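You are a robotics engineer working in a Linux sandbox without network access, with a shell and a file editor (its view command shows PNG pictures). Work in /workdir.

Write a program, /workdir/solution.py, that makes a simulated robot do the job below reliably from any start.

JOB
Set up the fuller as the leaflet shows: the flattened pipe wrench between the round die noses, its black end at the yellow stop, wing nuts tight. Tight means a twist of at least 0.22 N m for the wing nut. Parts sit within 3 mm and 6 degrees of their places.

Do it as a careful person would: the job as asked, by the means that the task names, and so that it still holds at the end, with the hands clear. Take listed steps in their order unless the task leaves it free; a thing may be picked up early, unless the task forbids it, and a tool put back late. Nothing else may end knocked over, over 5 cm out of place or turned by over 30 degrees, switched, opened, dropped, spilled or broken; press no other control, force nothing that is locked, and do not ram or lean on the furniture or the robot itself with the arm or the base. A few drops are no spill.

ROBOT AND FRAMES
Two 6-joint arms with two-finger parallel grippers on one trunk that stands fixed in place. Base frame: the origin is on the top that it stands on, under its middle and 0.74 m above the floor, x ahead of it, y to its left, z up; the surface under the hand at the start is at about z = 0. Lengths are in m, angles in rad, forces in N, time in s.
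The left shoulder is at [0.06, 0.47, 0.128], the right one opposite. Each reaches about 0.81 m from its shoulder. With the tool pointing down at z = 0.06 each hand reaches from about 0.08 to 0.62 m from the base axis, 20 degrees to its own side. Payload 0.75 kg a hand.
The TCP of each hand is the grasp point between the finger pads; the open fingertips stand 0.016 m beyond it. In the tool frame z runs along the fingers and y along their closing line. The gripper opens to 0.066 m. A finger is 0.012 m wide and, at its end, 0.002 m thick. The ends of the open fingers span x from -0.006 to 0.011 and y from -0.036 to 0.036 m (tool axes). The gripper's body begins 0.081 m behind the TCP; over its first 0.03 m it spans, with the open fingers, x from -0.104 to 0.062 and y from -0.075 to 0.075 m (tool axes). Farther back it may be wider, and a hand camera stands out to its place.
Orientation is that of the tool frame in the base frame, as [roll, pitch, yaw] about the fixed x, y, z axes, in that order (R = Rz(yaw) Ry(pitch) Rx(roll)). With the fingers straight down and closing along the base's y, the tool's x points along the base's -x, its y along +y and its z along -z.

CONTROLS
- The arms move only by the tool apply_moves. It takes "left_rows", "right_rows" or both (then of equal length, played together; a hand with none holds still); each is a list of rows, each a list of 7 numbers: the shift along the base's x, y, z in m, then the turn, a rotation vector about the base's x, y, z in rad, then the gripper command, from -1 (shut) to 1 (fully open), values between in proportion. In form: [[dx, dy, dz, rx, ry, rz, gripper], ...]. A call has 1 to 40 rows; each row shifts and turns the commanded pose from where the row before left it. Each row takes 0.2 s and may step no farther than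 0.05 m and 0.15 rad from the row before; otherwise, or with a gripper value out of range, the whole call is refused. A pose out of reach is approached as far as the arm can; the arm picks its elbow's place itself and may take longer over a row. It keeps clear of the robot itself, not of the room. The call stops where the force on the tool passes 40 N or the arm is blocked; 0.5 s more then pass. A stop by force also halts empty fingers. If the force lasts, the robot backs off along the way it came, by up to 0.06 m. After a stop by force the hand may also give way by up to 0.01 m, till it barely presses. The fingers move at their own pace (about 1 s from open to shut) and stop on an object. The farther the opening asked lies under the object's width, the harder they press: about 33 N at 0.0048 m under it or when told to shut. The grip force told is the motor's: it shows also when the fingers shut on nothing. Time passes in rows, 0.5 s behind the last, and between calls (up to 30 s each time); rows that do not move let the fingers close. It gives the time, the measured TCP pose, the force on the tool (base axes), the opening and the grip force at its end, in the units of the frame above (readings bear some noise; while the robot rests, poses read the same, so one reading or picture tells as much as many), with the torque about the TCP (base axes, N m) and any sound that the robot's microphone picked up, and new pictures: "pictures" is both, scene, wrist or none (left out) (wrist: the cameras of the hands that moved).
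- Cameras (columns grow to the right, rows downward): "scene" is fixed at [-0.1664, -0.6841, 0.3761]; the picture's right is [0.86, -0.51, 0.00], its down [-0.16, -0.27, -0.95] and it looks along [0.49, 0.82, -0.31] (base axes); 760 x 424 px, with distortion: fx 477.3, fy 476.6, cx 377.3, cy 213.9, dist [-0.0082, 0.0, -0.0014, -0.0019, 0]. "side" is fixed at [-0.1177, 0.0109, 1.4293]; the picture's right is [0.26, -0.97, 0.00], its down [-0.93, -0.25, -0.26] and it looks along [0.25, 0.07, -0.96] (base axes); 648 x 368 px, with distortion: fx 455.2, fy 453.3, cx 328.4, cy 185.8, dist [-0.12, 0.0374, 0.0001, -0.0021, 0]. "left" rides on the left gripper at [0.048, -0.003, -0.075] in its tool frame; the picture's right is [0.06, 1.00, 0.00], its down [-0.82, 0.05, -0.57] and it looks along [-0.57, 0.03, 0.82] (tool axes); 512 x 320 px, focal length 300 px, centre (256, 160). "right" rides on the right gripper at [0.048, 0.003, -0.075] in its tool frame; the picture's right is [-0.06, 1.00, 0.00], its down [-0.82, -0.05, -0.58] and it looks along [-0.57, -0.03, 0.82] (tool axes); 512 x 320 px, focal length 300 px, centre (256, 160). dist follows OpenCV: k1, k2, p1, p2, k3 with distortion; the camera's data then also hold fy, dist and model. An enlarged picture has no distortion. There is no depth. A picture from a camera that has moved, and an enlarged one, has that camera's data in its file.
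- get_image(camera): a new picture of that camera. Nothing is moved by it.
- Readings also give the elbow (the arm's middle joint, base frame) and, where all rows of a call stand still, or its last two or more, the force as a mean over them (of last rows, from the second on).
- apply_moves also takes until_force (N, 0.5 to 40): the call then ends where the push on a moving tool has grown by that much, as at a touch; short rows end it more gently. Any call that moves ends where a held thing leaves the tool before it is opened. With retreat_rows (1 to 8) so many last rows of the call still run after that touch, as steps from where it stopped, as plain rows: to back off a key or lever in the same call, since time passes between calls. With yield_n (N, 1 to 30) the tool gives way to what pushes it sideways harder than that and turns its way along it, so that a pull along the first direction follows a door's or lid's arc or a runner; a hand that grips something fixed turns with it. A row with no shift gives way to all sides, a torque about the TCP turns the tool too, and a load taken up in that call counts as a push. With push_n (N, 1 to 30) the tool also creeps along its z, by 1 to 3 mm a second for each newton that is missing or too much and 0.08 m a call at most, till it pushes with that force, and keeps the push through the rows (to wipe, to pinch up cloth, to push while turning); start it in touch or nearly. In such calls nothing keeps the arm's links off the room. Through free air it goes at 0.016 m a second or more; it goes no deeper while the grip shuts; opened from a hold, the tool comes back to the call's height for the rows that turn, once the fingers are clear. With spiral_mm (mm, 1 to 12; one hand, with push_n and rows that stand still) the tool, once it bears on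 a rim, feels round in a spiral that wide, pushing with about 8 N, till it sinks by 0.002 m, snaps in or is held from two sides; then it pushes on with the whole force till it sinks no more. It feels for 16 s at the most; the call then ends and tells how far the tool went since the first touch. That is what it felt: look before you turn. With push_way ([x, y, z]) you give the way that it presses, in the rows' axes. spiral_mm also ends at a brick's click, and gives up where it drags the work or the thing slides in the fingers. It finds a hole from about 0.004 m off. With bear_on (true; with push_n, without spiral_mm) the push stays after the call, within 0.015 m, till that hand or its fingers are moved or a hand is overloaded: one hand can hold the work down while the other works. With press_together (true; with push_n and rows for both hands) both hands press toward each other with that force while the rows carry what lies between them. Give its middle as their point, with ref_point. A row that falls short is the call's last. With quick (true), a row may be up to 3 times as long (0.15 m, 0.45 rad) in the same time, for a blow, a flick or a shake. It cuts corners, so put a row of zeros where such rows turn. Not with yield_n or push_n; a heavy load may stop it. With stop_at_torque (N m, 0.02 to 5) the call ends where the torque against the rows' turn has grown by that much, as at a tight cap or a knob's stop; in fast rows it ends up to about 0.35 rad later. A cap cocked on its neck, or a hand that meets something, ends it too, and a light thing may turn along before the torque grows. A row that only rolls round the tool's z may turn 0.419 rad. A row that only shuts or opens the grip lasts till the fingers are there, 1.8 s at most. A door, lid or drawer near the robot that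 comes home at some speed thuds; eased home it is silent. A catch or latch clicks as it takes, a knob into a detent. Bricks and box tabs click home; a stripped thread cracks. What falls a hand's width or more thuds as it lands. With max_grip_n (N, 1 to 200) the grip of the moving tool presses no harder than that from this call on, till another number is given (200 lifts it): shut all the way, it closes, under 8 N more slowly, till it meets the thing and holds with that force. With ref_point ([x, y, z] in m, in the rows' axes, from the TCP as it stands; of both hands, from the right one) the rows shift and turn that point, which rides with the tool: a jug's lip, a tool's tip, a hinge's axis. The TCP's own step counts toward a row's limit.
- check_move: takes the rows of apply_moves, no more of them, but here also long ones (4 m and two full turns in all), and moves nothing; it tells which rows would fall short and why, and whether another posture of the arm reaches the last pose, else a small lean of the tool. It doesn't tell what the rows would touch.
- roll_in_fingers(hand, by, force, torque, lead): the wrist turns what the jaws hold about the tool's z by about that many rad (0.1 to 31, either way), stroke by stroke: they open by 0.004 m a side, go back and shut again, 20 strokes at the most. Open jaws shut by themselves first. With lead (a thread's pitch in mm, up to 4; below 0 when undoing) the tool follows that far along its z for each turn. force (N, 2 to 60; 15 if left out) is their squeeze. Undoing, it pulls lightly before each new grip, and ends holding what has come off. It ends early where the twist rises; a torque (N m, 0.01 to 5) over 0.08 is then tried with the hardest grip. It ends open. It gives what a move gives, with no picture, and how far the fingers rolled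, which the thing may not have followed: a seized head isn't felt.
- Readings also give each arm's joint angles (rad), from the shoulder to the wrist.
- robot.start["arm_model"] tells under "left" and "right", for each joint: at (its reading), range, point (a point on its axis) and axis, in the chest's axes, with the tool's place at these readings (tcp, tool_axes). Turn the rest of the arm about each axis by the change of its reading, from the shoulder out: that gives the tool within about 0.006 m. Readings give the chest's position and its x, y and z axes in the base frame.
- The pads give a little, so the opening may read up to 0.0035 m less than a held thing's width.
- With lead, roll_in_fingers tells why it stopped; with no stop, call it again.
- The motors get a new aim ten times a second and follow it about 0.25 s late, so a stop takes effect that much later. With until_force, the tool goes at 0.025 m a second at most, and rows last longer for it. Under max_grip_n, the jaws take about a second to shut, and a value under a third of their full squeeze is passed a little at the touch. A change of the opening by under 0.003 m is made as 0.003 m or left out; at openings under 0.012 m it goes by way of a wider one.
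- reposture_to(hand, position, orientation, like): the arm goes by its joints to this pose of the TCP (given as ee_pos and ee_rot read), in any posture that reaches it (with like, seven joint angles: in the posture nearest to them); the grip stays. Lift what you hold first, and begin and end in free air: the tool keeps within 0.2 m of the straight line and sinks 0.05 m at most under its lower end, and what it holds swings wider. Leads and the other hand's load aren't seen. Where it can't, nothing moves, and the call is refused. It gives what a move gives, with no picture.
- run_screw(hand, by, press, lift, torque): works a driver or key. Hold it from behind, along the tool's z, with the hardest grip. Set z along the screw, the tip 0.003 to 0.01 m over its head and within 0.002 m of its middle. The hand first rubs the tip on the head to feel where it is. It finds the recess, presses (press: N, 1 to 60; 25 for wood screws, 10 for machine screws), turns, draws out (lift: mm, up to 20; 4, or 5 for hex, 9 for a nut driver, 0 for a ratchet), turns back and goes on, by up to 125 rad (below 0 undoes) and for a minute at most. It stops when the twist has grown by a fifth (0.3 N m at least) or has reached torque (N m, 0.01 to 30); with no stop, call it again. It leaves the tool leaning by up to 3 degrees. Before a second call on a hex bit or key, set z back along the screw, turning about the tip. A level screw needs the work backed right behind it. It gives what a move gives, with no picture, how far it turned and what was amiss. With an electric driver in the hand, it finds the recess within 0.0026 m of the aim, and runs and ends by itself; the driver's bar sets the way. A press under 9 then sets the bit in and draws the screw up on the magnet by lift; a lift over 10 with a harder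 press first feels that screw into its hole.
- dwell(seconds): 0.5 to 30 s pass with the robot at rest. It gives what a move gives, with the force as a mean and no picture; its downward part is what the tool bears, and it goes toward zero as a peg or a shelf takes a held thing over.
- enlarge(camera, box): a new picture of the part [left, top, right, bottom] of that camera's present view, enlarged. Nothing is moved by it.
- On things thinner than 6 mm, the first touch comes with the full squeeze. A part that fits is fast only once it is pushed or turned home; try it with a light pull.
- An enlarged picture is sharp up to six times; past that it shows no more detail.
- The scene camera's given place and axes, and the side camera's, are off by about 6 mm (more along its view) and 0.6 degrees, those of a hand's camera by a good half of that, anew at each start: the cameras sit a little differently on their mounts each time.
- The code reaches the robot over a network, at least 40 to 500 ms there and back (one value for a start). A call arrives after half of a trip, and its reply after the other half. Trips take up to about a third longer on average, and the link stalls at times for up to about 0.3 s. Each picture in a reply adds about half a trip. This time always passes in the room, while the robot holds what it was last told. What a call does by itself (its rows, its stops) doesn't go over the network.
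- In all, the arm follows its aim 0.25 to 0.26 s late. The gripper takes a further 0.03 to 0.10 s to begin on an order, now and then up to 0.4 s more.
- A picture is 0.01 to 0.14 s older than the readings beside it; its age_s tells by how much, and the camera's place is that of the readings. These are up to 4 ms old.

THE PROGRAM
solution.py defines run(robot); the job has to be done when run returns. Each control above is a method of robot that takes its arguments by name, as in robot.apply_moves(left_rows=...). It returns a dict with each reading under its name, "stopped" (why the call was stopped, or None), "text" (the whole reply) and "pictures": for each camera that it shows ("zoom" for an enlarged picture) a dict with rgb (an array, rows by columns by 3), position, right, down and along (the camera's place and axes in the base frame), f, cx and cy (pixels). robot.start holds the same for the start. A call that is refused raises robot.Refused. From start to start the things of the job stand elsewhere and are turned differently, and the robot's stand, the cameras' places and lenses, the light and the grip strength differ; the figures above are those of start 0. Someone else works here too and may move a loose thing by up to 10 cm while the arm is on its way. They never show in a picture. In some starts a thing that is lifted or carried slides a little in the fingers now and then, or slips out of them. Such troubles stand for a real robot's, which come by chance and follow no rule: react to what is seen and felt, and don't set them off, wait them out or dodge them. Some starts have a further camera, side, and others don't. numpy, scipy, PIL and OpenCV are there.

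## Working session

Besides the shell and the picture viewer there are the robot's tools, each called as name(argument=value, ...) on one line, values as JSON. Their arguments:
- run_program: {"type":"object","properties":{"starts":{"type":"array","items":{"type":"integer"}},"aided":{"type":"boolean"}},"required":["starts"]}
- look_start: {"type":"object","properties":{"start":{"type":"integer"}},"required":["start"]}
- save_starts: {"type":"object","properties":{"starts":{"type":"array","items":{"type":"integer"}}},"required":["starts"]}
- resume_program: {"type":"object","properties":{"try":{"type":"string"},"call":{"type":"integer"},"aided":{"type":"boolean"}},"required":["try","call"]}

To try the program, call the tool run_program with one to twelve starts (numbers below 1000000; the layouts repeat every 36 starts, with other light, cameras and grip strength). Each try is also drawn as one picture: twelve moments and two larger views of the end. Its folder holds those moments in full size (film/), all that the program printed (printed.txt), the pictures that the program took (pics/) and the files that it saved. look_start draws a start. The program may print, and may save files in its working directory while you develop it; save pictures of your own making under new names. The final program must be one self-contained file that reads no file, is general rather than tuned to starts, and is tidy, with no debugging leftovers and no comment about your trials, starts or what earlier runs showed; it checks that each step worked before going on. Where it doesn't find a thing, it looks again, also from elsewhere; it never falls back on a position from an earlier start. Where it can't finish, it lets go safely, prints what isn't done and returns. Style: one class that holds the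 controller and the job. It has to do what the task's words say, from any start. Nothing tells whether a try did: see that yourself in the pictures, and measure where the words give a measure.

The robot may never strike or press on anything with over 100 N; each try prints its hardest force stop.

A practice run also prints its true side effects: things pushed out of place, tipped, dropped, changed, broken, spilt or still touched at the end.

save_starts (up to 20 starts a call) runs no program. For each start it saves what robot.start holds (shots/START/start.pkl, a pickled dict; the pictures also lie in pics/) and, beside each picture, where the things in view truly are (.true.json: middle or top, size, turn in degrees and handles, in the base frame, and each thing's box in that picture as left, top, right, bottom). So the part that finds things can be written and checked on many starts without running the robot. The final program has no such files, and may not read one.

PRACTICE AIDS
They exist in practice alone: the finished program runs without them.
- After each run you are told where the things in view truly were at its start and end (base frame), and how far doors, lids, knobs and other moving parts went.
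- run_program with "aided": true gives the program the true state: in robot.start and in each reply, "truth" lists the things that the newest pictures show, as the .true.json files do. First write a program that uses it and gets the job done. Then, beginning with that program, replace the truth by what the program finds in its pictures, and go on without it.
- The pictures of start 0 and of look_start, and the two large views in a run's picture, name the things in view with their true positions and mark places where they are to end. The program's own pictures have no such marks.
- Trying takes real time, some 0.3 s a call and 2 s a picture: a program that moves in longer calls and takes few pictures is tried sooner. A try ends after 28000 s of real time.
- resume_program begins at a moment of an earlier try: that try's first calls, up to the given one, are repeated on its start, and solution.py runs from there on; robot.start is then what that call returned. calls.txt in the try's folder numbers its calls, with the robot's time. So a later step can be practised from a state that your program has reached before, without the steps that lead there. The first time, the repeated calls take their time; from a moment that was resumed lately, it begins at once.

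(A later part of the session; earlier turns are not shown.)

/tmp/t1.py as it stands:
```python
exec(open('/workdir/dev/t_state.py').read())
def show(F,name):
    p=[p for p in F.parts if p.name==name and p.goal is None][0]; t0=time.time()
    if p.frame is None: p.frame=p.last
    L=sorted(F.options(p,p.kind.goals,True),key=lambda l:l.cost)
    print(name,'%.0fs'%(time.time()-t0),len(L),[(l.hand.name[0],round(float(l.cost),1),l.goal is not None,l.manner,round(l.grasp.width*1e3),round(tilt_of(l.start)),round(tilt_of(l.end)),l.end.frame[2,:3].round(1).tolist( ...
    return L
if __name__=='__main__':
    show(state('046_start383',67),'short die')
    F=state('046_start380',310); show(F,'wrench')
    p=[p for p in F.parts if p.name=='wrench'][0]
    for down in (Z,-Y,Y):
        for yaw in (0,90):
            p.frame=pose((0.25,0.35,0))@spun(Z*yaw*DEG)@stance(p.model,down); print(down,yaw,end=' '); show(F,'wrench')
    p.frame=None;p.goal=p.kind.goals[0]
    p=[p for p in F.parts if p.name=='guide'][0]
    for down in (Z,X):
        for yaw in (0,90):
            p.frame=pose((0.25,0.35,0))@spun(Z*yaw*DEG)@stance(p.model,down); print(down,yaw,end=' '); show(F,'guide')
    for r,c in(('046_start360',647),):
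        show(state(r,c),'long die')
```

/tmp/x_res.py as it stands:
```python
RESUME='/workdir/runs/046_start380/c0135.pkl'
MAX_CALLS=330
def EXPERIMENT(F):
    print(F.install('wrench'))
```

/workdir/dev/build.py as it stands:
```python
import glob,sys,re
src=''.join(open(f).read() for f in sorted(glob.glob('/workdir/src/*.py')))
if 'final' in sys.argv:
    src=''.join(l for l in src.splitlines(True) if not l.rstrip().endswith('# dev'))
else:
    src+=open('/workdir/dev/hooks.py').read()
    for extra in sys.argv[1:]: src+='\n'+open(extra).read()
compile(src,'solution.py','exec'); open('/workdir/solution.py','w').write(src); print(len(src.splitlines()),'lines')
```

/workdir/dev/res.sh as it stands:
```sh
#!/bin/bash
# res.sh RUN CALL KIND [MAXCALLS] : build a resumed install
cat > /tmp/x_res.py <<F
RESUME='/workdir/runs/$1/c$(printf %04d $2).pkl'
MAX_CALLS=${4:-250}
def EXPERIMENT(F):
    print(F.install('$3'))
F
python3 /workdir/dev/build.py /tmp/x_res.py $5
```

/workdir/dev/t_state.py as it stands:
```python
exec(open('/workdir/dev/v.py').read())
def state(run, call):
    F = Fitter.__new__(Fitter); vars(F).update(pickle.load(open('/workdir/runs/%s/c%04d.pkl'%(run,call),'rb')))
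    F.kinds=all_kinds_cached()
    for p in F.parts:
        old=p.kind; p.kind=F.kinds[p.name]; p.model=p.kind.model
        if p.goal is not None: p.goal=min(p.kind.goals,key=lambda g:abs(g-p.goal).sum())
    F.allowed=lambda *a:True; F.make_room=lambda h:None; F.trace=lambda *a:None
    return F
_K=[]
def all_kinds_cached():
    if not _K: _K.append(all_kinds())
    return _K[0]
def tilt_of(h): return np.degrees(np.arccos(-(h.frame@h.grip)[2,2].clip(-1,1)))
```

```bash
cd /workdir; grep -v "base True\|base False\|sight\|lower\|hover" runs/047*/trace.txt | cut -c1-170 | head -40; dev/res.sh 046_start380 135 "wrench" 330
```

```text
0 97s CHECKPOINT short die
12 109s examine [(0.63, [302, -207, 21], [1.0, 0.0, 0.1], 14), (0.14, [263, -203, 8], [0.2, -0.0, 1.0], 7)]
12 109s CHECKPOINT short die
12 109s SETBACK no hand can take it
12 109s CHECKPOINT short die
24 134s examine [(0.68, [300, -207, 22], [-1.0, 0.0, 0.0], 15), (0.15, [220, 43, 9], [0.8, -0.0, 0.5], 2), (0.11, [255, 17, 14], [-0.9, 0.4, 0.0], 0)]
24 134s CHECKPOINT short die
26 134s LEG short die right 21.77 False 34.00 0.00 start 2.50 lean 0 rescue
38 178s grip short die [ 0.1  0.2  1.   2.7 -3.7  2. ] 33.50 34.00
40 181s   held short die 0.46 0.52 0.46 [ -0.8  -0.1  -0.8 -17.6  -0.1   1.3]
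40 181s tight route 0.54
44 189s   held short die 0.58 0.71 SLID 0.71 [-0.9 -0.1  0.5  6.1 30.4  0.9]
49 196s CHECKPOINT short die
61 211s examine [(0.66, [455, -199, 7], [-1.0, -0.0, 0.0], 0), (0.21, [361, 40, 44], [0.4, 0.8, -0.5], 10), (0.14, [371, -14, 42], [0.4, 0.9, -0.0], 18)]
61 211s CHECKPOINT short die
63 211s LEG short die right 21.48 False 44.00 0.00 start 0.35 lean 0 carry
72 252s grip short die [-0.6 -0.2  1.   4.4  5.6  0.6] 43.60 44.00
74 254s   held short die 0.44 0.55 SLID 0.55 [-1.1 -0.1 -2.1  0.8 88.4 -2.1]
74 254s tight route 1.29
78 264s   held short die 0.28 0.65 SLID 0.65 [  -0.5   -0.     9.5   -3.5 -318.4    4.4]
83 272s CHECKPOINT short die
88 300s LEG short die left 13.72 False 44.00 50.00 start 2.54 lean 0 carry
98 317s grip short die [ 1.2 -0.  -0.5  0.8  0.6 -3.1] 43.60 44.00
100 320s   held short die 0.49 0.70 SLID 0.70 [ -1.9  -0.2   1.8   1.3 -50.5  -1.5]
104 330s   held short die 0.36 0.36 0.36 [ 0.   0.1  0.1 -1.6 -0.1  1.9]
109 337s CHECKPOINT short die
111 337s LEG short die left 0.25 True 44.00 10.00 start 0.08 lean 0 carry
120 349s grip short die [ 0.  -0.7 -0.  -2.2  5.   3.8] 43.60 44.00
122 352s   held short die 0.52 0.55 0.52 [-0.3 -0.1 -0.5  1.4  3.9 -1.7]
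126 359s   held short die 0.69 0.72 0.69 [ 0.3  0.1 -0.3 -2.4  4.1  1.7]
128 362s   held short die 0.63 0.64 0.63 [ 0.1  0.  -0.3 -1.1  4.7  0.7]
132 383s spiral [  2.4   0.3  -0.8 -10.4 -27.2  26.2]
133 385s seated [ 1.7  0.  -1.5 -2.3 -5.7  4.8]
137 390s   SITS short die 0.56 0.58 off 0.9 0.56 [ 0.1 -0.1  0.8  4.5  3.1  0.1]
137 390s CHECKPOINT short die
137 390s END cpu 110.51
1972 lines
```

resume_program(try="046_start380", call=135)

```text
start 380: the program ran to its end; ended at 622 s after 228 calls; force stops 0; side effects: none; picture: runs/048_start380/film.png
truly, at the start (base frame, m): short round-nosed die middle [0.3, -0.25, 0.021], turned -90.0 degrees; stock rest middle [0.302, 0.293, 0.023], turned -115.0 degrees; flattened pipe wrench middle [0.27, 0.401, 0.008], turned -106.0 degrees; die guide middle [0.453, 0.234, 0.013], turned -68.0 degrees; long round-nosed die middle [0.37, -0.33, 0.036], turned -90.0 degrees; spacer sleeve middle [0.3, -0.142, 0.027], turned 30.0 degrees; spacer sleeve middle [0.264, -0.228, 0.027], turned -143.0 degrees; wing nut middle [0.116, -0.186, 0.012], turned -73.0 degrees; wing nut middle [0.201, -0.325, 0.012], turned -88.0 degrees; long flat die middle [0.37, -0.25, 0.036], turned -90.0 degrees; short flat die middle [0.3, -0.33, 0.021], turned -90.0 degrees; work gloves middle [0.661, 0.517, 0.013], turned -90.0 degrees
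truly, at the end (base frame, m): short round-nosed die middle [0.33, 0.03, 0.029], turned -90.0 degrees; stock rest middle [0.23, 0.03, 0.035], turned -91.0 degrees; flattened pipe wrench middle [0.267, 0.02, 0.054], turned -90.0 degrees; die guide middle [0.453, 0.234, 0.013], turned -68.0 degrees; long round-nosed die middle [0.37, -0.33, 0.036], turned -90.0 degrees; spacer sleeve middle [0.3, -0.142, 0.027], turned 30.0 degrees; spacer sleeve middle [0.264, -0.228, 0.027], turned -143.0 degrees; wing nut middle [0.116, -0.186, 0.012], turned -73.0 degrees; wing nut middle [0.201, -0.325, 0.012], turned -88.0 degrees; long flat die middle [0.37, -0.25, 0.036], turned -90.0 degrees; short flat die middle [0.3, -0.33, 0.021], turned -90.0 degrees; leaflet middle [0.649, 0.114, 0.133], turned -99.0 degrees
None
```

```bash
cd /workdir; grep -v "base True\|base False\|hover" runs/048*/trace.txt | cut -c1-170 | head -60
```

```text
0 177s CHECKPOINT wrench
18 204s examine [(0.4, [326, -21, 30], [0.1, -1.0, 0.0], 0), (0.16, [268, 20, 108], [-0.7, -0.3, 0.6], 24), (0.15, [262, 12, 83], [0.3, 0.0, 1.0], 55)]
49 281s wrench [(0.19, [325, -10, 0], [0.0, -0.0, 1.0], 0), (0.04, [323, -53, 0], [0.0, 0.0, 1.0], 0), (0.03, [343, -44, 0], [0.0, -0.0, 1.0], 0)]
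83 346s wrench [(0.1, [321, -16, 0], [0.0, 0.0, 1.0], 0), (0.08, [314, -38, 0], [0.0, 0.0, 1.0], 0)]
117 413s wrench [(0.15, [325, -10, 0], [-0.0, -0.0, 1.0], 0), (0.04, [221, -41, 0], [-0.0, 0.0, 1.0], 0), (0.03, [331, -56, 1], [0.0, 0.0, 1.0], 0)]
151 472s CHECKPOINT wrench
153 472s LEG wrench right 14.44 False 14.00 53.78 start 0.12 lean 0 rescue
158 499s   sight wrench p0.90 0.59 [ 0.8 -0.1  0.6 18.4 21.8 -7.6]
160 501s   sight wrench p0.92 0.56 [-0.4  0.3 -1.4  3.4 -8.7  1.8]
164 506s   sight wrench p0.91 0.50 [ 0.1 -0.2  0.5 -2.8  1.9 -0. ]
165 507s grip wrench [-0.7 -0.7  1.3  4.1  2.   2.8] 12.60 14.00
167 510s   held wrench 0.55 0.62 0.55 [ 0.   0.1  0.  23.  -2.2  1.5]
172 523s   held wrench 0.50 0.59 SLID 0.59 [ -2.1  -0.4   6.8  -6.7 -71.3  -7.7]
174 525s lower [ 0.9  1.8  0.2  4.  -8.6  2.4] [-7.4 -1.2 -0.2]
177 529s CHECKPOINT wrench
189 544s examine [(0.64, [451, -204, 0], [-0.0, 0.0, 1.0], 0), (0.28, [433, -212, 38], [-0.2, 0.1, 1.0], 13), (0.18, [446, -256, 100], [-0.7, -0.5, 0.5], 14)]
189 544s CHECKPOINT wrench
191 544s LEG wrench right 1.37 True 24.00 10.00 start 0.43 lean 0 carry
195 579s   sight wrench p0.68 0.56 [ 1.2 -0.2  0.5  5.5 17.7 10.4]
197 582s   sight wrench p0.75 0.56 [ 0.1  0.2 -0.2  1.5  5.6 -0.9]
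203 588s   sight wrench p0.79 0.48 [ 0.2 -0.5 -0.3 -1.2 -1.5  0.4]
205 590s grip wrench [-0.   1.   0.9 -7.2  0.7 -4.2] 24.00 24.00
207 592s   held wrench 0.69 0.70 0.69 [ 0.2  0.1  0.5  0.3  7.5 -1.7]
211 602s   held wrench 0.44 0.63 SLID 0.63 [ -2.9  -0.1   3.7  -0.7 -59.1   0.7]
215 606s   held wrench 0.71 0.72 0.71 [-0.1 -0.   0.1 -0.  -0.4  0.1]
219 610s   held wrench 0.62 0.63 0.62 [-0.   0.   0.1 -0.4 -0.2 -0.2]
224 616s seated [-0.6 -1.2  0.8 -1.2  6.8  4.2]
228 622s   SITS wrench 0.44 0.47 off 0.9 0.44 [-0.2 -0.6 -0.1  0.1  0.7  6.8]
228 622s CHECKPOINT wrench
228 622s END cpu 112.45
```

```bash
cd /workdir; for s in 377 368; do echo == $s; grep "stroke\|snug\| nut [0-9]" runs/046_start$s/trace.txt | cut -c1-110 | awk '/snug/{if(!p){print a;print b;print c}; p=1; print; next} {if(p)print; p=0; a=b;b=c;c=$0}'; done; for s in 370 374 377 381 382 384 385; do echo == $s; awk '/LEG long/{f=1} f' runs/046_start$s/trace.txt | grep "LEG\|cocked\|RETRY\|SETB\|spiral\|SITS" | cut -c1-110; done
```

```text
== 377
466 837s   nut 79.7 0.52 [ -0.   -0.   -0.2   0.5   0.2 -14.7]
470 849s stroke 12 3.12 True 0.14 20.00 [-3.5  0.1 -0.2]
473 855s   nut 79.1 0.51 [-0.  -0.   0.2 -0.4  0.3  2.8]
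476 865s snug -0.27 0.12 -0.77
477 866s snug 0.46 0.12 -0.78
478 867s snug 0.84 0.12 -0.80
479 868s stroke 13 1.80 False -0.32 19.70 [-3.2 -1.6 -1. ]
592 1088s   nut 79.8 0.56 [ -0.1   0.2   0.3  -0.9   0.2 -10.7]
595 1098s stroke 12 3.12 True 0.10 20.00 [-6.5  0.1 -1.1]
598 1104s   nut 78.8 0.50 [ -0.1   0.2  -0.3  -1.7  -0.7 -17.5]
601 1114s snug -0.27 0.12 -0.80
602 1114s snug 0.49 0.12 -0.81
603 1116s snug 0.85 0.12 -0.84
604 1116s stroke 13 1.59 False -0.32 19.70 [-2.7 -2.5  0.1]
== 368
568 826s   nut 80.1 0.49 [  0.    0.1   0.9  -0.6   0.4 -10.3]
573 840s stroke 12 3.13 True 0.17 19.80 [-3.6 -0.1 -1.5]
576 845s   nut 78.7 0.52 [-0.   0.  -0.6  0.5 -0.2  5.9]
579 855s snug -0.29 0.14 -0.50
580 856s snug 0.49 0.14 -0.50
581 857s snug 0.83 0.14 -0.52
582 858s stroke 13 1.58 False -0.36 19.50 [-2.2 -2.2  1. ]
684 1064s   nut 80.1 0.49 [-0.1  0.3  0.8 -2.2 -1.3 -6.3]
686 1074s stroke 12 3.11 True 0.20 19.80 [-6.2 -0.2  0.7]
689 1080s   nut 79.1 0.54 [ -0.1   0.2  -0.2  -1.5  -1.1 -22.4]
692 1089s snug -0.10 0.14 -0.49
693 1090s snug 0.60 0.14 -0.50
694 1091s snug 0.95 0.14 -0.53
695 1092s stroke 13 1.38 False -0.38 19.50 [-2.3 -1.9  1.2]
== 370
719 962s LEG long die right 5.56 True 14.00 20.00 start 0.34 lean 0 
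743 998s cocked [-0.9  1.4 17.3 11.6 -0.5 -0. ] [ -5.3 -13.   -6.4]
749 1006s   SITS long die 0.60 0.60 off 1.0 0.60 [-0.  -0.  -1.   0.9 -3.7 -4. ]
756 1017s   SITS wrench 0.45 0.46 off 2.6 0.45 [  0.2  -1.9  -0.1  -0.1  -3.1 -19.5]
760 1020s   SITS wrench 0.51 0.51 off 2.2 0.51 [  0.1  -1.8   0.1   0.1   1.1 -13.8]
== 374
523 906s LEG long die right 6.16 True 14.00 20.00 start 0.23 lean 0 
552 951s cocked [-0.8  0.3 24.9 19.9 -3.5  2.4] [-4.  -8.8 -4.4]
560 962s   SITS long die 0.63 0.64 off 1.1 0.63 [ -0.1   0.1  -0.7  -8.  -11.9   1. ]
567 972s   SITS wrench 0.46 0.48 off 1.7 0.46 [  0.5  -1.   -0.2   0.3  -3.  -18.2]
== 377
616 1130s LEG long die right 7.40 True 14.00 40.00 start 0.89 lean 0 
644 1182s cocked [-0.6 -1.6 14.9  1.8 -0.   0.4] [ -6.6 -14.9  -4.7]
650 1190s   SITS long die 0.76 0.76 off 1.1 0.76 [ 0.  -0.  -1.1  3.3  1.7 -0.8]
657 1202s   SITS wrench 0.46 0.47 off 1.0 0.46 [  0.5   0.3  -0.1   0.2  -3.1 -19. ]
== 381
954 1523s LEG long die right 0.05 True 44.00 0.00 start 0.00 lean 0 
987 1568s   SITS long die 0.38 0.50 SLID off 1.9 0.50 [ 0.2 -0.3 -1.4 20.1 -5.3  7.9]
994 1581s   SITS wrench 0.50 0.51 off 0.8 0.50 [  0.4  -0.2  -0.1   0.4  -2.1 -19.6]
== 382
714 1317s LEG long die right 1.01 True 44.00 20.00 start 0.22 lean 0 
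749 1368s   SITS long die 0.36 0.40 off 0.4 0.36 [-0.   0.1  0.1 -8.  -0.9 -0.6]
756 1380s   SITS wrench 0.49 0.50 off 1.4 0.49 [  0.1  -0.5  -0.2   0.5  -2.3 -25.8]
== 384
808 1044s LEG long die right 1.02 True 44.00 20.00 start 0.22 lean 0 
845 1094s   SITS long die 0.57 0.57 off 0.8 0.57 [ -0.1   0.1  -0.1  -7.4 -13.8   0.1]
849 1100s   SITS wrench 0.42 0.44 off 0.8 0.42 [ 0.4  0.6 -0.1  0.2 -1.6  1.5]
== 385
570 1008s LEG long die right 1.03 True 44.00 20.00 start 0.23 lean 0 
598 1070s spiral [ 2.2  0.2  9.9 16.5  0.3 11.7]
598 1070s RETRY
601 1076s SETBACK the hand met something
626 1115s LEG long die left 0.07 True 44.00 0.00 start 0.02 lean 0 
656 1200s spiral [  2.5  -0.4  -2.4 -39.2 -42.3   0.9]
661 1208s   SITS long die 0.49 0.50 off 1.0 0.49 [ -0.    0.1  -0.5 -16.   -1.   -2.6]
665 1214s   SITS wrench 0.48 0.48 off 0.5 0.48 [ 0.3  0.  -0.2  0.1 -3.6 -6. ]
```

```bash
cd /workdir; cat > /tmp/t2.py <<'E'
__name__='x'
exec(open('/tmp/t1.py').read())
import re
for r in ('046_start370','046_start374','046_start368','046_start375','046_start377','041_start230'):
    c=int([l for l in open(f'/workdir/runs/{r}/trace.txt') if 'CHECKPOINT long' in l][0].split()[0])
    print(r,end=' '); show(state(r,c),'long die')
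E
python3 /tmp/t2.py | sed 's/, \[0.0, 0.0, 1.0\]//g; s/.carry., //g'; sed -n '/LEG long/,$p' runs/046_start385/trace.txt | grep -v "base True\|sight" | cut -c1-130 | head -24
```

```text
046_start370 long die 0s 10 [('r', 5.6, True, 14, 20, 20), ('r', 8.8, True, 14, 50, 50), ('r', 9.0, True, 14, 30, 30)]
046_start374 long die 0s 11 [('r', 6.7, True, 14, 20, 20), ('r', 8.8, True, 14, 50, 50), ('r', 9.1, True, 14, 30, 30)]
046_start368 long die 0s 12 [('r', 4.0, True, 44, 39, 40), ('r', 6.4, True, 14, 20, 20), ('r', 8.8, True, 14, 50, 50)]
046_start375 long die 0s 12 [('r', 5.1, True, 44, 40, 40), ('r', 6.8, True, 14, 20, 20), ('r', 8.8, True, 14, 50, 50)]
046_start377 long die 0s 6 [('r', 8.9, True, 14, 50, 50), ('r', 10.6, True, 14, 60, 60), ('r', 13.4, True, 14, 40, 40)]
041_start230 long die 0s 11 [('r', 6.8, True, 14, 20, 20), ('r', 8.8, True, 14, 50, 50), ('r', 9.1, True, 14, 30, 30)]
570 1008s LEG long die right 1.03 True 44.00 20.00 start 0.23 lean 0 
580 1023s grip long die [-0.5  0.  -0.3 -3.   2.  -1.1] 43.50 44.00
582 1026s   held long die 0.58 0.47 0.58 [ -1.2  -0.   -0.4   0.4 -10.   -1.1]
582 1026s   base False 0.00 [0. 0. 0. 0. 0. 0.]
587 1039s   held long die 0.44 0.42 0.44 [-0.1 -0.  -0.  -0.2 -0.8  0.5]
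587 1039s hover [-4.7  2.3 61.7 -1.9  5.2  6.5]
592 1045s   held long die 0.41 0.32 0.41 [ 0.  -0.  -0.  -0.1  0.2  0.4]
592 1045s hover [-1.1 -0.  47.   0.2 -1.   0.9]
594 1048s lower [-0.4 -0.5 33.3 -2.9  1.6 -0.1] [ 3.2 10.3  1. ]
595 1050s lower [-0.6 -0.5 18.  -5.8  2.2 -0.8] [ 5.7 14.3  1. ]
596 1052s lower [-0.6 -0.4 11.1  3.5 -2.9  0.9] [ 3.4 14.   6.3]
597 1053s lower [  1.7   0.6  10.6  10.4 -14.2   1.8] [ 0.4  6.3 12.5]
598 1070s spiral [ 2.2  0.2  9.9 16.5  0.3 11.7]
598 1070s RETRY
600 1074s   held long die 0.28 0.47 SLID 0.47 [ 0.8  0.   3.6 -1.2 19.8  2.5]
600 1074s hover [  0.6  -2.8  20.5 -27.1   9.2  11.4]
601 1076s stopped stopped in row 3 (right hand): the held thing left the tool; the commanded pose is now the measured one
601 1076s SETBACK the hand met something
603 1080s CHECKPOINT long die
624 1115s examine [(0.62, [332, 31, 52], [-0.0, -0.0, 1.0], 52), (0.26, [395, 32, 26], [0.5, 0.0, 0.9], 24), (0.25, [334, 31, 80],
624 1115s CHECKPOINT long die
626 1115s LEG long die left 0.07 True 44.00 0.00 start 0.02 lean 0 
637 1160s grip long die [-0.3  0.7 -2.5  0.7 -3.2  2.1] 43.50 44.00
639 1164s   held long die 0.34 0.71 SLID 0.71 [ 2.2 -0.4  2.8  8.1 33.1 -0.4]
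```

```bash
cd /workdir; cp -r src /tmp/src_bak10; python3 dev/build.py; python3 -m pyflakes solution.py 2>/dev/null | head
```

```text
1967 lines
```

run_program(starts=[746,748,749,751,752,753,754,755,720,737,740,743])

```text
start 746: the program ran to its end; ended at 1223 s after 898 calls; force stops 0; side effects: none; picture: runs/049_start746/film.png
truly, at the start (base frame, m): short round-nosed die middle [0.3, -0.25, 0.021], turned -90.0 degrees; stock rest middle [0.283, 0.297, 0.023], turned 87.0 degrees; flattened pipe wrench middle [0.285, 0.414, 0.008], turned 64.0 degrees; die guide middle [0.383, 0.231, 0.013], turned 126.0 degrees; long round-nosed die middle [0.37, -0.33, 0.036], turned -90.0 degrees; spacer sleeve middle [0.351, -0.169, 0.027], turned 12.0 degrees; spacer sleeve middle [0.117, -0.332, 0.027], turned -21.0 degrees; wing nut middle [0.264, -0.124, 0.012], turned 139.0 degrees; wing nut middle [0.112, -0.268, 0.012], turned -75.0 degrees; short flat die middle [0.3, -0.33, 0.021], turned -90.0 degrees; long flat die middle [0.37, -0.25, 0.036], turned -90.0 degrees; work gloves middle [0.661, 0.517, 0.013], turned -90.0 degrees
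truly, at the end (base frame, m): short round-nosed die middle [0.33, 0.029, 0.029], turned -90.0 degrees; stock rest middle [0.23, 0.03, 0.035], turned 90.0 degrees; flattened pipe wrench middle [0.266, 0.02, 0.054], turned -91.0 degrees; die guide middle [0.33, 0.029, 0.079], turned 90.0 degrees; long round-nosed die middle [0.33, 0.029, 0.085], turned 90.0 degrees; spacer sleeve middle [0.33, -0.045, 0.039], turned 25.0 degrees; spacer sleeve middle [0.33, 0.104, 0.039], turned 147.0 degrees; wing nut middle [0.33, 0.105, 0.09], turned 146.0 degrees; wing nut middle [0.33, -0.045, 0.09], turned 151.0 degrees; short flat die middle [0.3, -0.33, 0.021], turned -90.0 degrees; long flat die middle [0.37, -0.25, 0.036], turned -90.0 degrees

start 748: the program ran to its end; ended at 936 s after 692 calls; force stops 0; side effects: none; picture: runs/049_start748/film.png
truly, at the start (base frame, m): short round-nosed die middle [0.3, -0.25, 0.021], turned -90.0 degrees; stock rest middle [0.447, 0.1, 0.023], turned 48.0 degrees; flattened pipe wrench middle [0.229, 0.396, 0.008], turned -58.0 degrees; die guide middle [0.366, 0.23, 0.013], turned 24.0 degrees; long round-nosed die middle [0.37, -0.33, 0.036], turned -90.0 degrees; spacer sleeve middle [0.39, -0.148, 0.027], turned 111.0 degrees; spacer sleeve middle [0.213, -0.081, 0.027], turned -63.0 degrees; wing nut middle [0.289, -0.163, 0.012], turned -101.0 degrees; wing nut middle [0.112, -0.315, 0.012], turned -122.0 degrees; long flat die middle [0.37, -0.25, 0.036], turned -90.0 degrees; short flat die middle [0.3, -0.33, 0.021], turned -90.0 degrees; chain middle [0.66, -0.495, 0.025], turned -90.0 degrees; leaflet middle [0.647, -0.086, 0.133], turned -91.0 degrees
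truly, at the end (base frame, m): short round-nosed die middle [0.33, 0.029, 0.029], turned -90.0 degrees; stock rest middle [0.23, 0.03, 0.035], turned 90.0 degrees; flattened pipe wrench middle [0.267, 0.021, 0.054], turned -90.0 degrees; die guide middle [0.33, 0.03, 0.079], turned 90.0 degrees; long round-nosed die middle [0.33, 0.03, 0.085], turned 90.0 degrees; spacer sleeve middle [0.33, -0.045, 0.039], turned 126.0 degrees; spacer sleeve middle [0.33, 0.105, 0.039], turned -36.0 degrees; wing nut middle [0.33, -0.045, 0.09], turned 148.0 degrees; wing nut middle [0.33, 0.105, 0.09], turned 149.0 degrees; short flat die middle [0.3, -0.33, 0.021], turned -90.0 degrees; long flat die middle [0.37, -0.25, 0.036], turned -90.0 degrees

start 749: the program ran to its end; ended at 2387 s after 1300 calls; force stops 0; side effects: none; picture: runs/049_start749/film.png
truly, at the start (base frame, m): short round-nosed die middle [0.3, -0.25, 0.021], turned -90.0 degrees; stock rest middle [0.408, 0.203, 0.023], turned -7.0 degrees; flattened pipe wrench middle [0.227, 0.334, 0.008], turned 130.0 degrees; die guide middle [0.138, 0.094, 0.013], turned -97.0 degrees; long round-nosed die middle [0.37, -0.33, 0.036], turned -90.0 degrees; spacer sleeve middle [0.216, 0.185, 0.027], turned 96.0 degrees; spacer sleeve middle [0.174, -0.199, 0.027], turned -75.0 degrees; wing nut middle [0.122, -0.185, 0.012], turned 58.0 degrees; wing nut middle [0.136, -0.298, 0.012], turned -69.0 degrees; long flat die middle [0.37, -0.25, 0.036], turned -90.0 degrees; short flat die middle [0.3, -0.33, 0.021], turned -90.0 degrees; leaflet middle [0.577, -0.088, 0.133], turned -88.0 degrees; work gloves middle [0.661, 0.517, 0.013], turned -90.0 degrees
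truly, at the end (base frame, m): short round-nosed die middle [0.33, 0.03, 0.029], turned -90.0 degrees; stock rest middle [0.23, 0.03, 0.035], turned 90.0 degrees; flattened pipe wrench middle [0.267, 0.02, 0.054], turned -90.0 degrees; die guide middle [0.33, 0.03, 0.079], turned -90.0 degrees; long round-nosed die middle [0.357, 0.023, 0.082], turned -90.0 degrees; spacer sleeve middle [0.331, 0.105, 0.039], turned 96.0 degrees; spacer sleeve middle [0.33, -0.045, 0.039], turned -89.0 degrees; wing nut middle [0.33, 0.105, 0.09], turned -31.0 degrees; wing nut middle [0.33, -0.045, 0.09], turned 134.0 degrees; short flat die middle [0.3, -0.33, 0.021], turned -90.0 degrees; long flat die middle [0.37, -0.25, 0.036], turned -90.0 degrees
DEV LIMIT

start 751: the program ran to its end; ended at 1186 s after 850 calls; force stops 1, the hardest at 40 N; side effects: none; picture: runs/049_start751/film.png
truly, at the start (base frame, m): short round-nosed die middle [0.3, -0.25, 0.021], turned -90.0 degrees; stock rest middle [0.155, 0.062, 0.023], turned -146.0 degrees; flattened pipe wrench middle [0.151, 0.311, 0.008], turned 112.0 degrees; die guide middle [0.42, 0.251, 0.013], turned 108.0 degrees; long round-nosed die middle [0.37, -0.33, 0.036], turned -90.0 degrees; spacer sleeve middle [0.376, -0.158, 0.027], turned 93.0 degrees; spacer sleeve middle [0.081, -0.246, 0.027], turned 64.0 degrees; wing nut middle [0.186, -0.183, 0.012], turned -125.0 degrees; wing nut middle [0.168, -0.277, 0.012], turned -72.0 degrees; short flat die middle [0.3, -0.33, 0.021], turned -90.0 degrees; long flat die middle [0.37, -0.25, 0.036], turned -90.0 degrees
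truly, at the end (base frame, m): short round-nosed die middle [0.33, 0.029, 0.029], turned -90.0 degrees; stock rest middle [0.23, 0.03, 0.035], turned -90.0 degrees; flattened pipe wrench middle [0.267, 0.021, 0.054], turned -90.0 degrees; die guide middle [0.33, 0.03, 0.079], turned 90.0 degrees; long round-nosed die middle [0.33, 0.031, 0.085], turned 90.0 degrees; spacer sleeve middle [0.33, -0.045, 0.039], turned 107.0 degrees; spacer sleeve middle [0.329, 0.105, 0.039], turned -120.0 degrees; wing nut middle [0.33, -0.045, 0.09], turned 146.0 degrees; wing nut middle [0.33, 0.105, 0.09], turned 149.0 degrees; short flat die middle [0.3, -0.33, 0.021], turned -90.0 degrees; long flat die middle [0.37, -0.25, 0.036], turned -90.0 degrees

start 752: the program ran to its end; ended at 1789 s after 1032 calls; force stops 0; side effects: none; picture: runs/049_start752/film.png
truly, at the start (base frame, m): short round-nosed die middle [0.3, -0.25, 0.021], turned -90.0 degrees; stock rest middle [0.426, 0.041, 0.023], turned 49.0 degrees; flattened pipe wrench middle [0.327, 0.43, 0.008], turned -89.0 degrees; die guide middle [0.351, 0.234, 0.013], turned 44.0 degrees; long round-nosed die middle [0.37, -0.33, 0.036], turned -90.0 degrees; spacer sleeve middle [0.49, -0.002, 0.027], turned -10.0 degrees; spacer sleeve middle [0.213, -0.116, 0.027], turned -72.0 degrees; wing nut middle [0.241, -0.239, 0.012], turned -101.0 degrees; wing nut middle [0.13, -0.348, 0.012], turned -58.0 degrees; long flat die middle [0.37, -0.25, 0.036], turned -90.0 degrees; short flat die middle [0.3, -0.33, 0.021], turned -90.0 degrees; chain middle [0.66, -0.495, 0.025], turned -90.0 degrees; leaflet middle [0.667, -0.098, 0.133], turned -91.0 degrees
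truly, at the end (base frame, m): short round-nosed die middle [0.33, 0.03, 0.029], turned -90.0 degrees; stock rest middle [0.23, 0.03, 0.035], turned 90.0 degrees; flattened pipe wrench middle [0.267, 0.019, 0.054], turned -90.0 degrees; die guide middle [0.33, 0.029, 0.079], turned 90.0 degrees; long round-nosed die middle [0.33, 0.029, 0.085], turned -90.0 degrees; spacer sleeve middle [0.33, 0.105, 0.039], turned 140.0 degrees; spacer sleeve middle [0.329, -0.045, 0.039], turned -90.0 degrees; wing nut middle [0.33, -0.045, 0.09], turned -32.0 degrees; wing nut middle [0.33, 0.105, 0.09], turned 149.0 degrees; short flat die middle [0.3, -0.33, 0.021], turned -90.0 degrees; long flat die middle [0.37, -0.25, 0.036], turned -90.0 degrees

start 753: the program ran to its end; ended at 1144 s after 825 calls; force stops 0; side effects: none; picture: runs/049_start753/film.png
truly, at the start (base frame, m): short round-nosed die middle [0.3, -0.25, 0.021], turned -90.0 degrees; stock rest middle [0.158, 0.185, 0.023], turned 168.0 degrees; flattened pipe wrench middle [0.347, 0.376, 0.008], turned -72.0 degrees; die guide middle [0.415, 0.157, 0.013], turned 118.0 degrees; long round-nosed die middle [0.37, -0.33, 0.036], turned -90.0 degrees; spacer sleeve middle [0.162, -0.094, 0.027], turned 179.0 degrees; spacer sleeve middle [0.077, -0.308, 0.027], turned 149.0 degrees; wing nut middle [0.173, -0.226, 0.012], turned -114.0 degrees; wing nut middle [0.243, -0.339, 0.012], turned -79.0 degrees; short flat die middle [0.3, -0.33, 0.021], turned -90.0 degrees; long flat die middle [0.37, -0.25, 0.036], turned -90.0 degrees
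truly, at the end (base frame, m): short round-nosed die middle [0.33, 0.03, 0.029], turned -90.0 degrees; stock rest middle [0.23, 0.029, 0.035], turned -90.0 degrees; flattened pipe wrench middle [0.266, 0.02, 0.054], turned -90.0 degrees; die guide middle [0.33, 0.031, 0.079], turned 90.0 degrees; long round-nosed die middle [0.33, 0.031, 0.085], turned -90.0 degrees; spacer sleeve middle [0.331, -0.045, 0.039], turned 135.0 degrees; spacer sleeve middle [0.331, 0.105, 0.039], turned -46.0 degrees; wing nut middle [0.33, -0.045, 0.09], turned 148.0 degrees; wing nut middle [0.33, 0.105, 0.09], turned -34.0 degrees; short flat die middle [0.3, -0.33, 0.021], turned -90.0 degrees; long flat die middle [0.37, -0.25, 0.036], turned -90.0 degrees

start 754: the program ran to its end; ended at 940 s after 710 calls; force stops 0; side effects: none; picture: runs/049_start754/film.png
truly, at the start (base frame, m): short round-nosed die middle [0.3, -0.25, 0.021], turned -90.0 degrees; stock rest middle [0.172, -0.027, 0.023], turned 161.0 degrees; flattened pipe wrench middle [0.281, 0.419, 0.008], turned -71.0 degrees; die guide middle [0.34, 0.252, 0.013], turned -131.0 degrees; long round-nosed die middle [0.37, -0.33, 0.036], turned -90.0 degrees; spacer sleeve middle [0.122, 0.085, 0.027], turned -97.0 degrees; spacer sleeve middle [0.233, -0.287, 0.027], turned -95.0 degrees; wing nut middle [0.206, -0.154, 0.012], turned -99.0 degrees; wing nut middle [0.237, -0.227, 0.012], turned -37.0 degrees; long flat die middle [0.37, -0.25, 0.036], turned -90.0 degrees; short flat die middle [0.3, -0.33, 0.021], turned -90.0 degrees; leaflet middle [0.622, 0.04, 0.133], turned -79.0 degrees
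truly, at the end (base frame, m): short round-nosed die middle [0.33, 0.03, 0.029], turned -90.0 degrees; stock rest middle [0.23, 0.03, 0.035], turned 90.0 degrees; flattened pipe wrench middle [0.267, 0.019, 0.054], turned -90.0 degrees; die guide middle [0.33, 0.03, 0.079], turned -90.0 degrees; long round-nosed die middle [0.33, 0.029, 0.085], turned 90.0 degrees; spacer sleeve middle [0.33, 0.105, 0.039], turned 174.0 degrees; spacer sleeve middle [0.331, -0.045, 0.039], turned -78.0 degrees; wing nut middle [0.33, -0.045, 0.09], turned 149.0 degrees; wing nut middle [0.33, 0.105, 0.09], turned -34.0 degrees; short flat die middle [0.3, -0.33, 0.021], turned -90.0 degrees; long flat die middle [0.37, -0.25, 0.036], turned -90.0 degrees

start 755: the program ran to its end; ended at 1442 s after 921 calls; force stops 0; side effects: none; picture: runs/049_start755/film.png
truly, at the start (base frame, m): short round-nosed die middle [0.3, -0.25, 0.021], turned -90.0 degrees; stock rest middle [0.301, 0.19, 0.023], turned -8.0 degrees; flattened pipe wrench middle [0.375, 0.328, 0.008], turned -52.0 degrees; die guide middle [0.178, 0.334, 0.013], turned -139.0 degrees; long round-nosed die middle [0.37, -0.33, 0.036], turned -90.0 degrees; spacer sleeve middle [0.096, -0.229, 0.027], turned -129.0 degrees; spacer sleeve middle [0.191, 0.193, 0.027], turned 73.0 degrees; wing nut middle [0.279, -0.15, 0.012], turned 164.0 degrees; wing nut middle [0.137, -0.334, 0.012], turned -99.0 degrees; long flat die middle [0.37, -0.25, 0.036], turned -90.0 degrees; short flat die middle [0.3, -0.33, 0.021], turned -90.0 degrees; leaflet middle [0.677, -0.022, 0.133], turned -89.0 degrees
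truly, at the end (base frame, m): short round-nosed die middle [0.33, 0.03, 0.029], turned 90.0 degrees; stock rest middle [0.23, 0.03, 0.035], turned 90.0 degrees; flattened pipe wrench middle [0.266, 0.019, 0.054], turned -90.0 degrees; die guide middle [0.33, 0.03, 0.079], turned -90.0 degrees; long round-nosed die middle [0.33, 0.03, 0.085], turned 91.0 degrees; spacer sleeve middle [0.33, -0.046, 0.039], turned 137.0 degrees; spacer sleeve middle [0.33, 0.105, 0.039], turned 74.0 degrees; wing nut middle [0.33, -0.045, 0.09], turned 147.0 degrees; wing nut middle [0.33, 0.105, 0.09], turned 127.0 degrees; short flat die middle [0.3, -0.33, 0.021], turned -90.0 degrees; long flat die middle [0.37, -0.25, 0.036], turned -90.0 degrees

start 720: the program ran to its end; ended at 1271 s after 839 calls; force stops 0; side effects: none; picture: runs/049_start720/film.png
truly, at the start (base frame, m): short round-nosed die middle [0.3, -0.15, 0.021], turned -90.0 degrees; stock rest middle [0.381, 0.301, 0.023], turned -128.0 degrees; flattened pipe wrench middle [0.28, 0.525, 0.008], turned 69.0 degrees; die guide middle [0.302, 0.399, 0.013], turned 1.0 degrees; long round-nosed die middle [0.37, -0.23, 0.036], turned -90.0 degrees; spacer sleeve middle [0.092, 0.064, 0.027], turned 73.0 degrees; spacer sleeve middle [0.202, 0.048, 0.027], turned 167.0 degrees; wing nut middle [0.151, -0.098, 0.012], turned -108.0 degrees; wing nut middle [0.088, -0.249, 0.012], turned 37.0 degrees; long flat die middle [0.37, -0.15, 0.036], turned -90.0 degrees; short flat die middle [0.3, -0.23, 0.021], turned -90.0 degrees; leaflet middle [0.592, 0.094, 0.133], turned -70.0 degrees
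truly, at the end (base frame, m): short round-nosed die middle [0.331, 0.13, 0.029], turned -90.0 degrees; stock rest middle [0.23, 0.129, 0.035], turned -90.0 degrees; flattened pipe wrench middle [0.267, 0.121, 0.054], turned -90.0 degrees; die guide middle [0.331, 0.129, 0.079], turned 90.0 degrees; long round-nosed die middle [0.331, 0.13, 0.085], turned -90.0 degrees; spacer sleeve middle [0.331, 0.055, 0.039], turned 26.0 degrees; spacer sleeve middle [0.33, 0.205, 0.039], turned -163.0 degrees; wing nut middle [0.33, 0.205, 0.09], turned 143.0 degrees; wing nut middle [0.33, 0.055, 0.09], turned 149.0 degrees; short flat die middle [0.3, -0.23, 0.021], turned -90.0 degrees; long flat die middle [0.37, -0.15, 0.036], turned -90.0 degrees

start 737: the program ran to its end; ended at 1121 s after 630 calls; force stops 0; side effects: none; picture: runs/049_start737/film.png
truly, at the start (base frame, m): short round-nosed die middle [0.3, -0.15, 0.021], turned -90.0 degrees; stock rest middle [0.2, 0.216, 0.023], turned -131.0 degrees; flattened pipe wrench middle [0.326, 0.54, 0.008], turned 120.0 degrees; die guide middle [0.095, 0.204, 0.013], turned 125.0 degrees; long round-nosed die middle [0.37, -0.23, 0.036], turned -90.0 degrees; spacer sleeve middle [0.448, 0.0, 0.027], turned -125.0 degrees; spacer sleeve middle [0.2, -0.076, 0.027], turned -79.0 degrees; wing nut middle [0.086, -0.044, 0.012], turned -92.0 degrees; wing nut middle [0.134, -0.132, 0.012], turned -179.0 degrees; long flat die middle [0.37, -0.15, 0.036], turned -90.0 degrees; short flat die middle [0.3, -0.23, 0.021], turned -90.0 degrees; leaflet middle [0.648, 0.164, 0.133], turned -97.0 degrees
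truly, at the end (base frame, m): short round-nosed die middle [0.33, 0.13, 0.029], turned 90.0 degrees; stock rest middle [0.23, 0.13, 0.035], turned -90.0 degrees; flattened pipe wrench middle [0.267, 0.121, 0.054], turned -90.0 degrees; die guide middle [0.331, 0.129, 0.079], turned 90.0 degrees; long round-nosed die middle [0.33, 0.129, 0.085], turned -90.0 degrees; spacer sleeve middle [0.331, 0.205, 0.039], turned 100.0 degrees; spacer sleeve middle [0.33, 0.055, 0.039], turned 148.0 degrees; wing nut middle [0.33, 0.205, 0.09], turned 143.0 degrees; wing nut middle [0.33, 0.055, 0.09], turned -32.0 degrees; short flat die middle [0.3, -0.23, 0.021], turned -90.0 degrees; long flat die middle [0.37, -0.15, 0.036], turned -90.0 degrees

start 740: the program ran to its end; ended at 1144 s after 695 calls; force stops 0; side effects: none; picture: runs/049_start740/film.png
truly, at the start (base frame, m): short round-nosed die middle [0.3, -0.25, 0.021], turned -90.0 degrees; stock rest middle [0.302, 0.293, 0.023], turned -115.0 degrees; flattened pipe wrench middle [0.27, 0.401, 0.008], turned -106.0 degrees; die guide middle [0.453, 0.234, 0.013], turned -68.0 degrees; long round-nosed die middle [0.37, -0.33, 0.036], turned -90.0 degrees; spacer sleeve middle [0.3, -0.142, 0.027], turned 30.0 degrees; spacer sleeve middle [0.264, -0.228, 0.027], turned -143.0 degrees; wing nut middle [0.116, -0.186, 0.012], turned -73.0 degrees; wing nut middle [0.201, -0.325, 0.012], turned -88.0 degrees; short flat die middle [0.3, -0.33, 0.021], turned -90.0 degrees; long flat die middle [0.37, -0.25, 0.036], turned -90.0 degrees; chain middle [0.66, -0.495, 0.025], turned -90.0 degrees; leaflet middle [0.649, 0.115, 0.133], turned -99.0 degrees
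truly, at the end (base frame, m): short round-nosed die middle [0.33, 0.03, 0.029], turned 90.0 degrees; stock rest middle [0.23, 0.03, 0.035], turned -90.0 degrees; flattened pipe wrench middle [0.267, 0.019, 0.054], turned -90.0 degrees; die guide middle [0.33, 0.029, 0.079], turned -90.0 degrees; long round-nosed die middle [0.33, 0.029, 0.085], turned 90.0 degrees; spacer sleeve middle [0.33, 0.104, 0.039], turned 136.0 degrees; spacer sleeve middle [0.33, -0.046, 0.039], turned -134.0 degrees; wing nut middle [0.33, 0.105, 0.09], turned 148.0 degrees; wing nut middle [0.33, -0.045, 0.09], turned -31.0 degrees; short flat die middle [0.3, -0.33, 0.021], turned -90.0 degrees; long flat die middle [0.37, -0.25, 0.036], turned -90.0 degrees

start 743: the program ran to its end; ended at 1208 s after 639 calls; force stops 0; side effects: none; picture: runs/049_start743/film.png
truly, at the start (base frame, m): short round-nosed die middle [0.25, -0.2, 0.021], turned -90.0 degrees; stock rest middle [0.353, 0.35, 0.023], turned -144.0 degrees; flattened pipe wrench middle [0.328, 0.455, 0.008], turned 89.0 degrees; die guide middle [0.05, 0.155, 0.013], turned 84.0 degrees; long round-nosed die middle [0.32, -0.28, 0.036], turned -90.0 degrees; spacer sleeve middle [0.389, -0.034, 0.027], turned 153.0 degrees; spacer sleeve middle [0.149, -0.106, 0.027], turned -123.0 degrees; wing nut middle [0.082, -0.072, 0.012], turned -106.0 degrees; wing nut middle [0.07, -0.164, 0.012], turned -118.0 degrees; long flat die middle [0.32, -0.2, 0.036], turned -90.0 degrees; short flat die middle [0.25, -0.28, 0.021], turned -90.0 degrees; leaflet middle [0.569, 0.092, 0.133], turned -82.0 degrees; chain middle [0.61, -0.445, 0.025], turned -90.0 degrees
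truly, at the end (base frame, m): short round-nosed die middle [0.28, 0.08, 0.029], turned 90.0 degrees; stock rest middle [0.18, 0.08, 0.035], turned -90.0 degrees; flattened pipe wrench middle [0.217, 0.069, 0.054], turned -90.0 degrees; die guide middle [0.28, 0.079, 0.079], turned 90.0 degrees; long round-nosed die middle [0.28, 0.08, 0.085], turned -90.0 degrees; spacer sleeve middle [0.28, 0.005, 0.039], turned 153.0 degrees; spacer sleeve middle [0.281, 0.155, 0.039], turned 120.0 degrees; wing nut middle [0.28, 0.155, 0.09], turned 145.0 degrees; wing nut middle [0.28, 0.005, 0.09], turned 147.0 degrees; short flat die middle [0.25, -0.28, 0.021], turned -90.0 degrees; long flat die middle [0.32, -0.2, 0.036], turned -90.0 degrees; chain middle [0.61, -0.445, 0.025], turned -90.0 degrees; work gloves middle [0.611, 0.567, 0.013], turned -90.0 degrees
```

```bash
cd /workdir; ls; wc -l src/*.py; grep -n "LEG\|SETBACK\|RETRY\|CHECKPOINT" runs/049_start749/trace.txt | tail -40
```

```text
dev
pics
runs
shots
solution.py
src
start0
   199 src/a_geometry.py
   101 src/b_models.py
   376 src/c_vision.py
   102 src/d_arm.py
    90 src/e_parts.py
   114 src/f_core.py
   173 src/g_find.py
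   169 src/h_move.py
   166 src/i_plan.py
   401 src/j_handle.py
     4 src/z_run.py
  1895 total
111:293 404s CHECKPOINT sleeve
112:298 418s LEG sleeve left 0.00 True 22.00 0.00 start 0.00 lean 0 carry
134:329 463s CHECKPOINT sleeve
137:333 467s CHECKPOINT wrench
138:333 467s CHECKPOINT guide
139:335 467s LEG guide left 0.05 True 55.60 0.00 start 0.00 lean 0 carry
161:365 516s CHECKPOINT guide
162:365 516s CHECKPOINT wing nut
169:405 546s LEG wing nut right 0.68 True 20.40 10.00 start 0.53 lean 0 carry
186:433 590s CHECKPOINT wing nut
232:522 788s CHECKPOINT wing nut
233:524 788s LEG wing nut right 4.79 True 44.00 30.00 start 0.53 lean 0 carry
250:549 832s CHECKPOINT wing nut
296:635 1022s CHECKPOINT wing nut
299:639 1026s CHECKPOINT wrench
300:639 1026s CHECKPOINT long die
301:644 1033s LEG long die right 1.09 True 44.00 20.00 start 0.34 lean 0 carry
318:670 1080s RETRY
327:680 1095s RETRY
337:691 1111s RETRY
346:703 1127s RETRY
347:704 1129s SETBACK it does not go in
357:716 1147s CHECKPOINT long die
361:758 1254s CHECKPOINT long die
362:758 1254s SETBACK no hand can take it
363:758 1254s CHECKPOINT long die
365:773 1307s CHECKPOINT long die
366:778 1342s LEG long die right 17.62 True 44.00 30.00 start 12.56 lean 32 carry
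368:782 1352s SETBACK it is not where it was
369:783 1354s CHECKPOINT long die
371:801 1385s CHECKPOINT long die
372:806 1421s LEG long die left 15.53 True 44.00 40.00 start 13.64 lean 12 carry
374:810 1430s SETBACK it is not where it was
375:811 1432s CHECKPOINT long die
383:966 1779s CHECKPOINT long die
384:972 1779s LEG long die right 18.45 False 14.00 0.00 start 3.72 lean 0 carry
386:976 1798s SETBACK it is not where it was
387:977 1800s CHECKPOINT long die
399:1245 2292s SETBACK it is nowhere to be seen
400:1245 2292s CHECKPOINT long die
```

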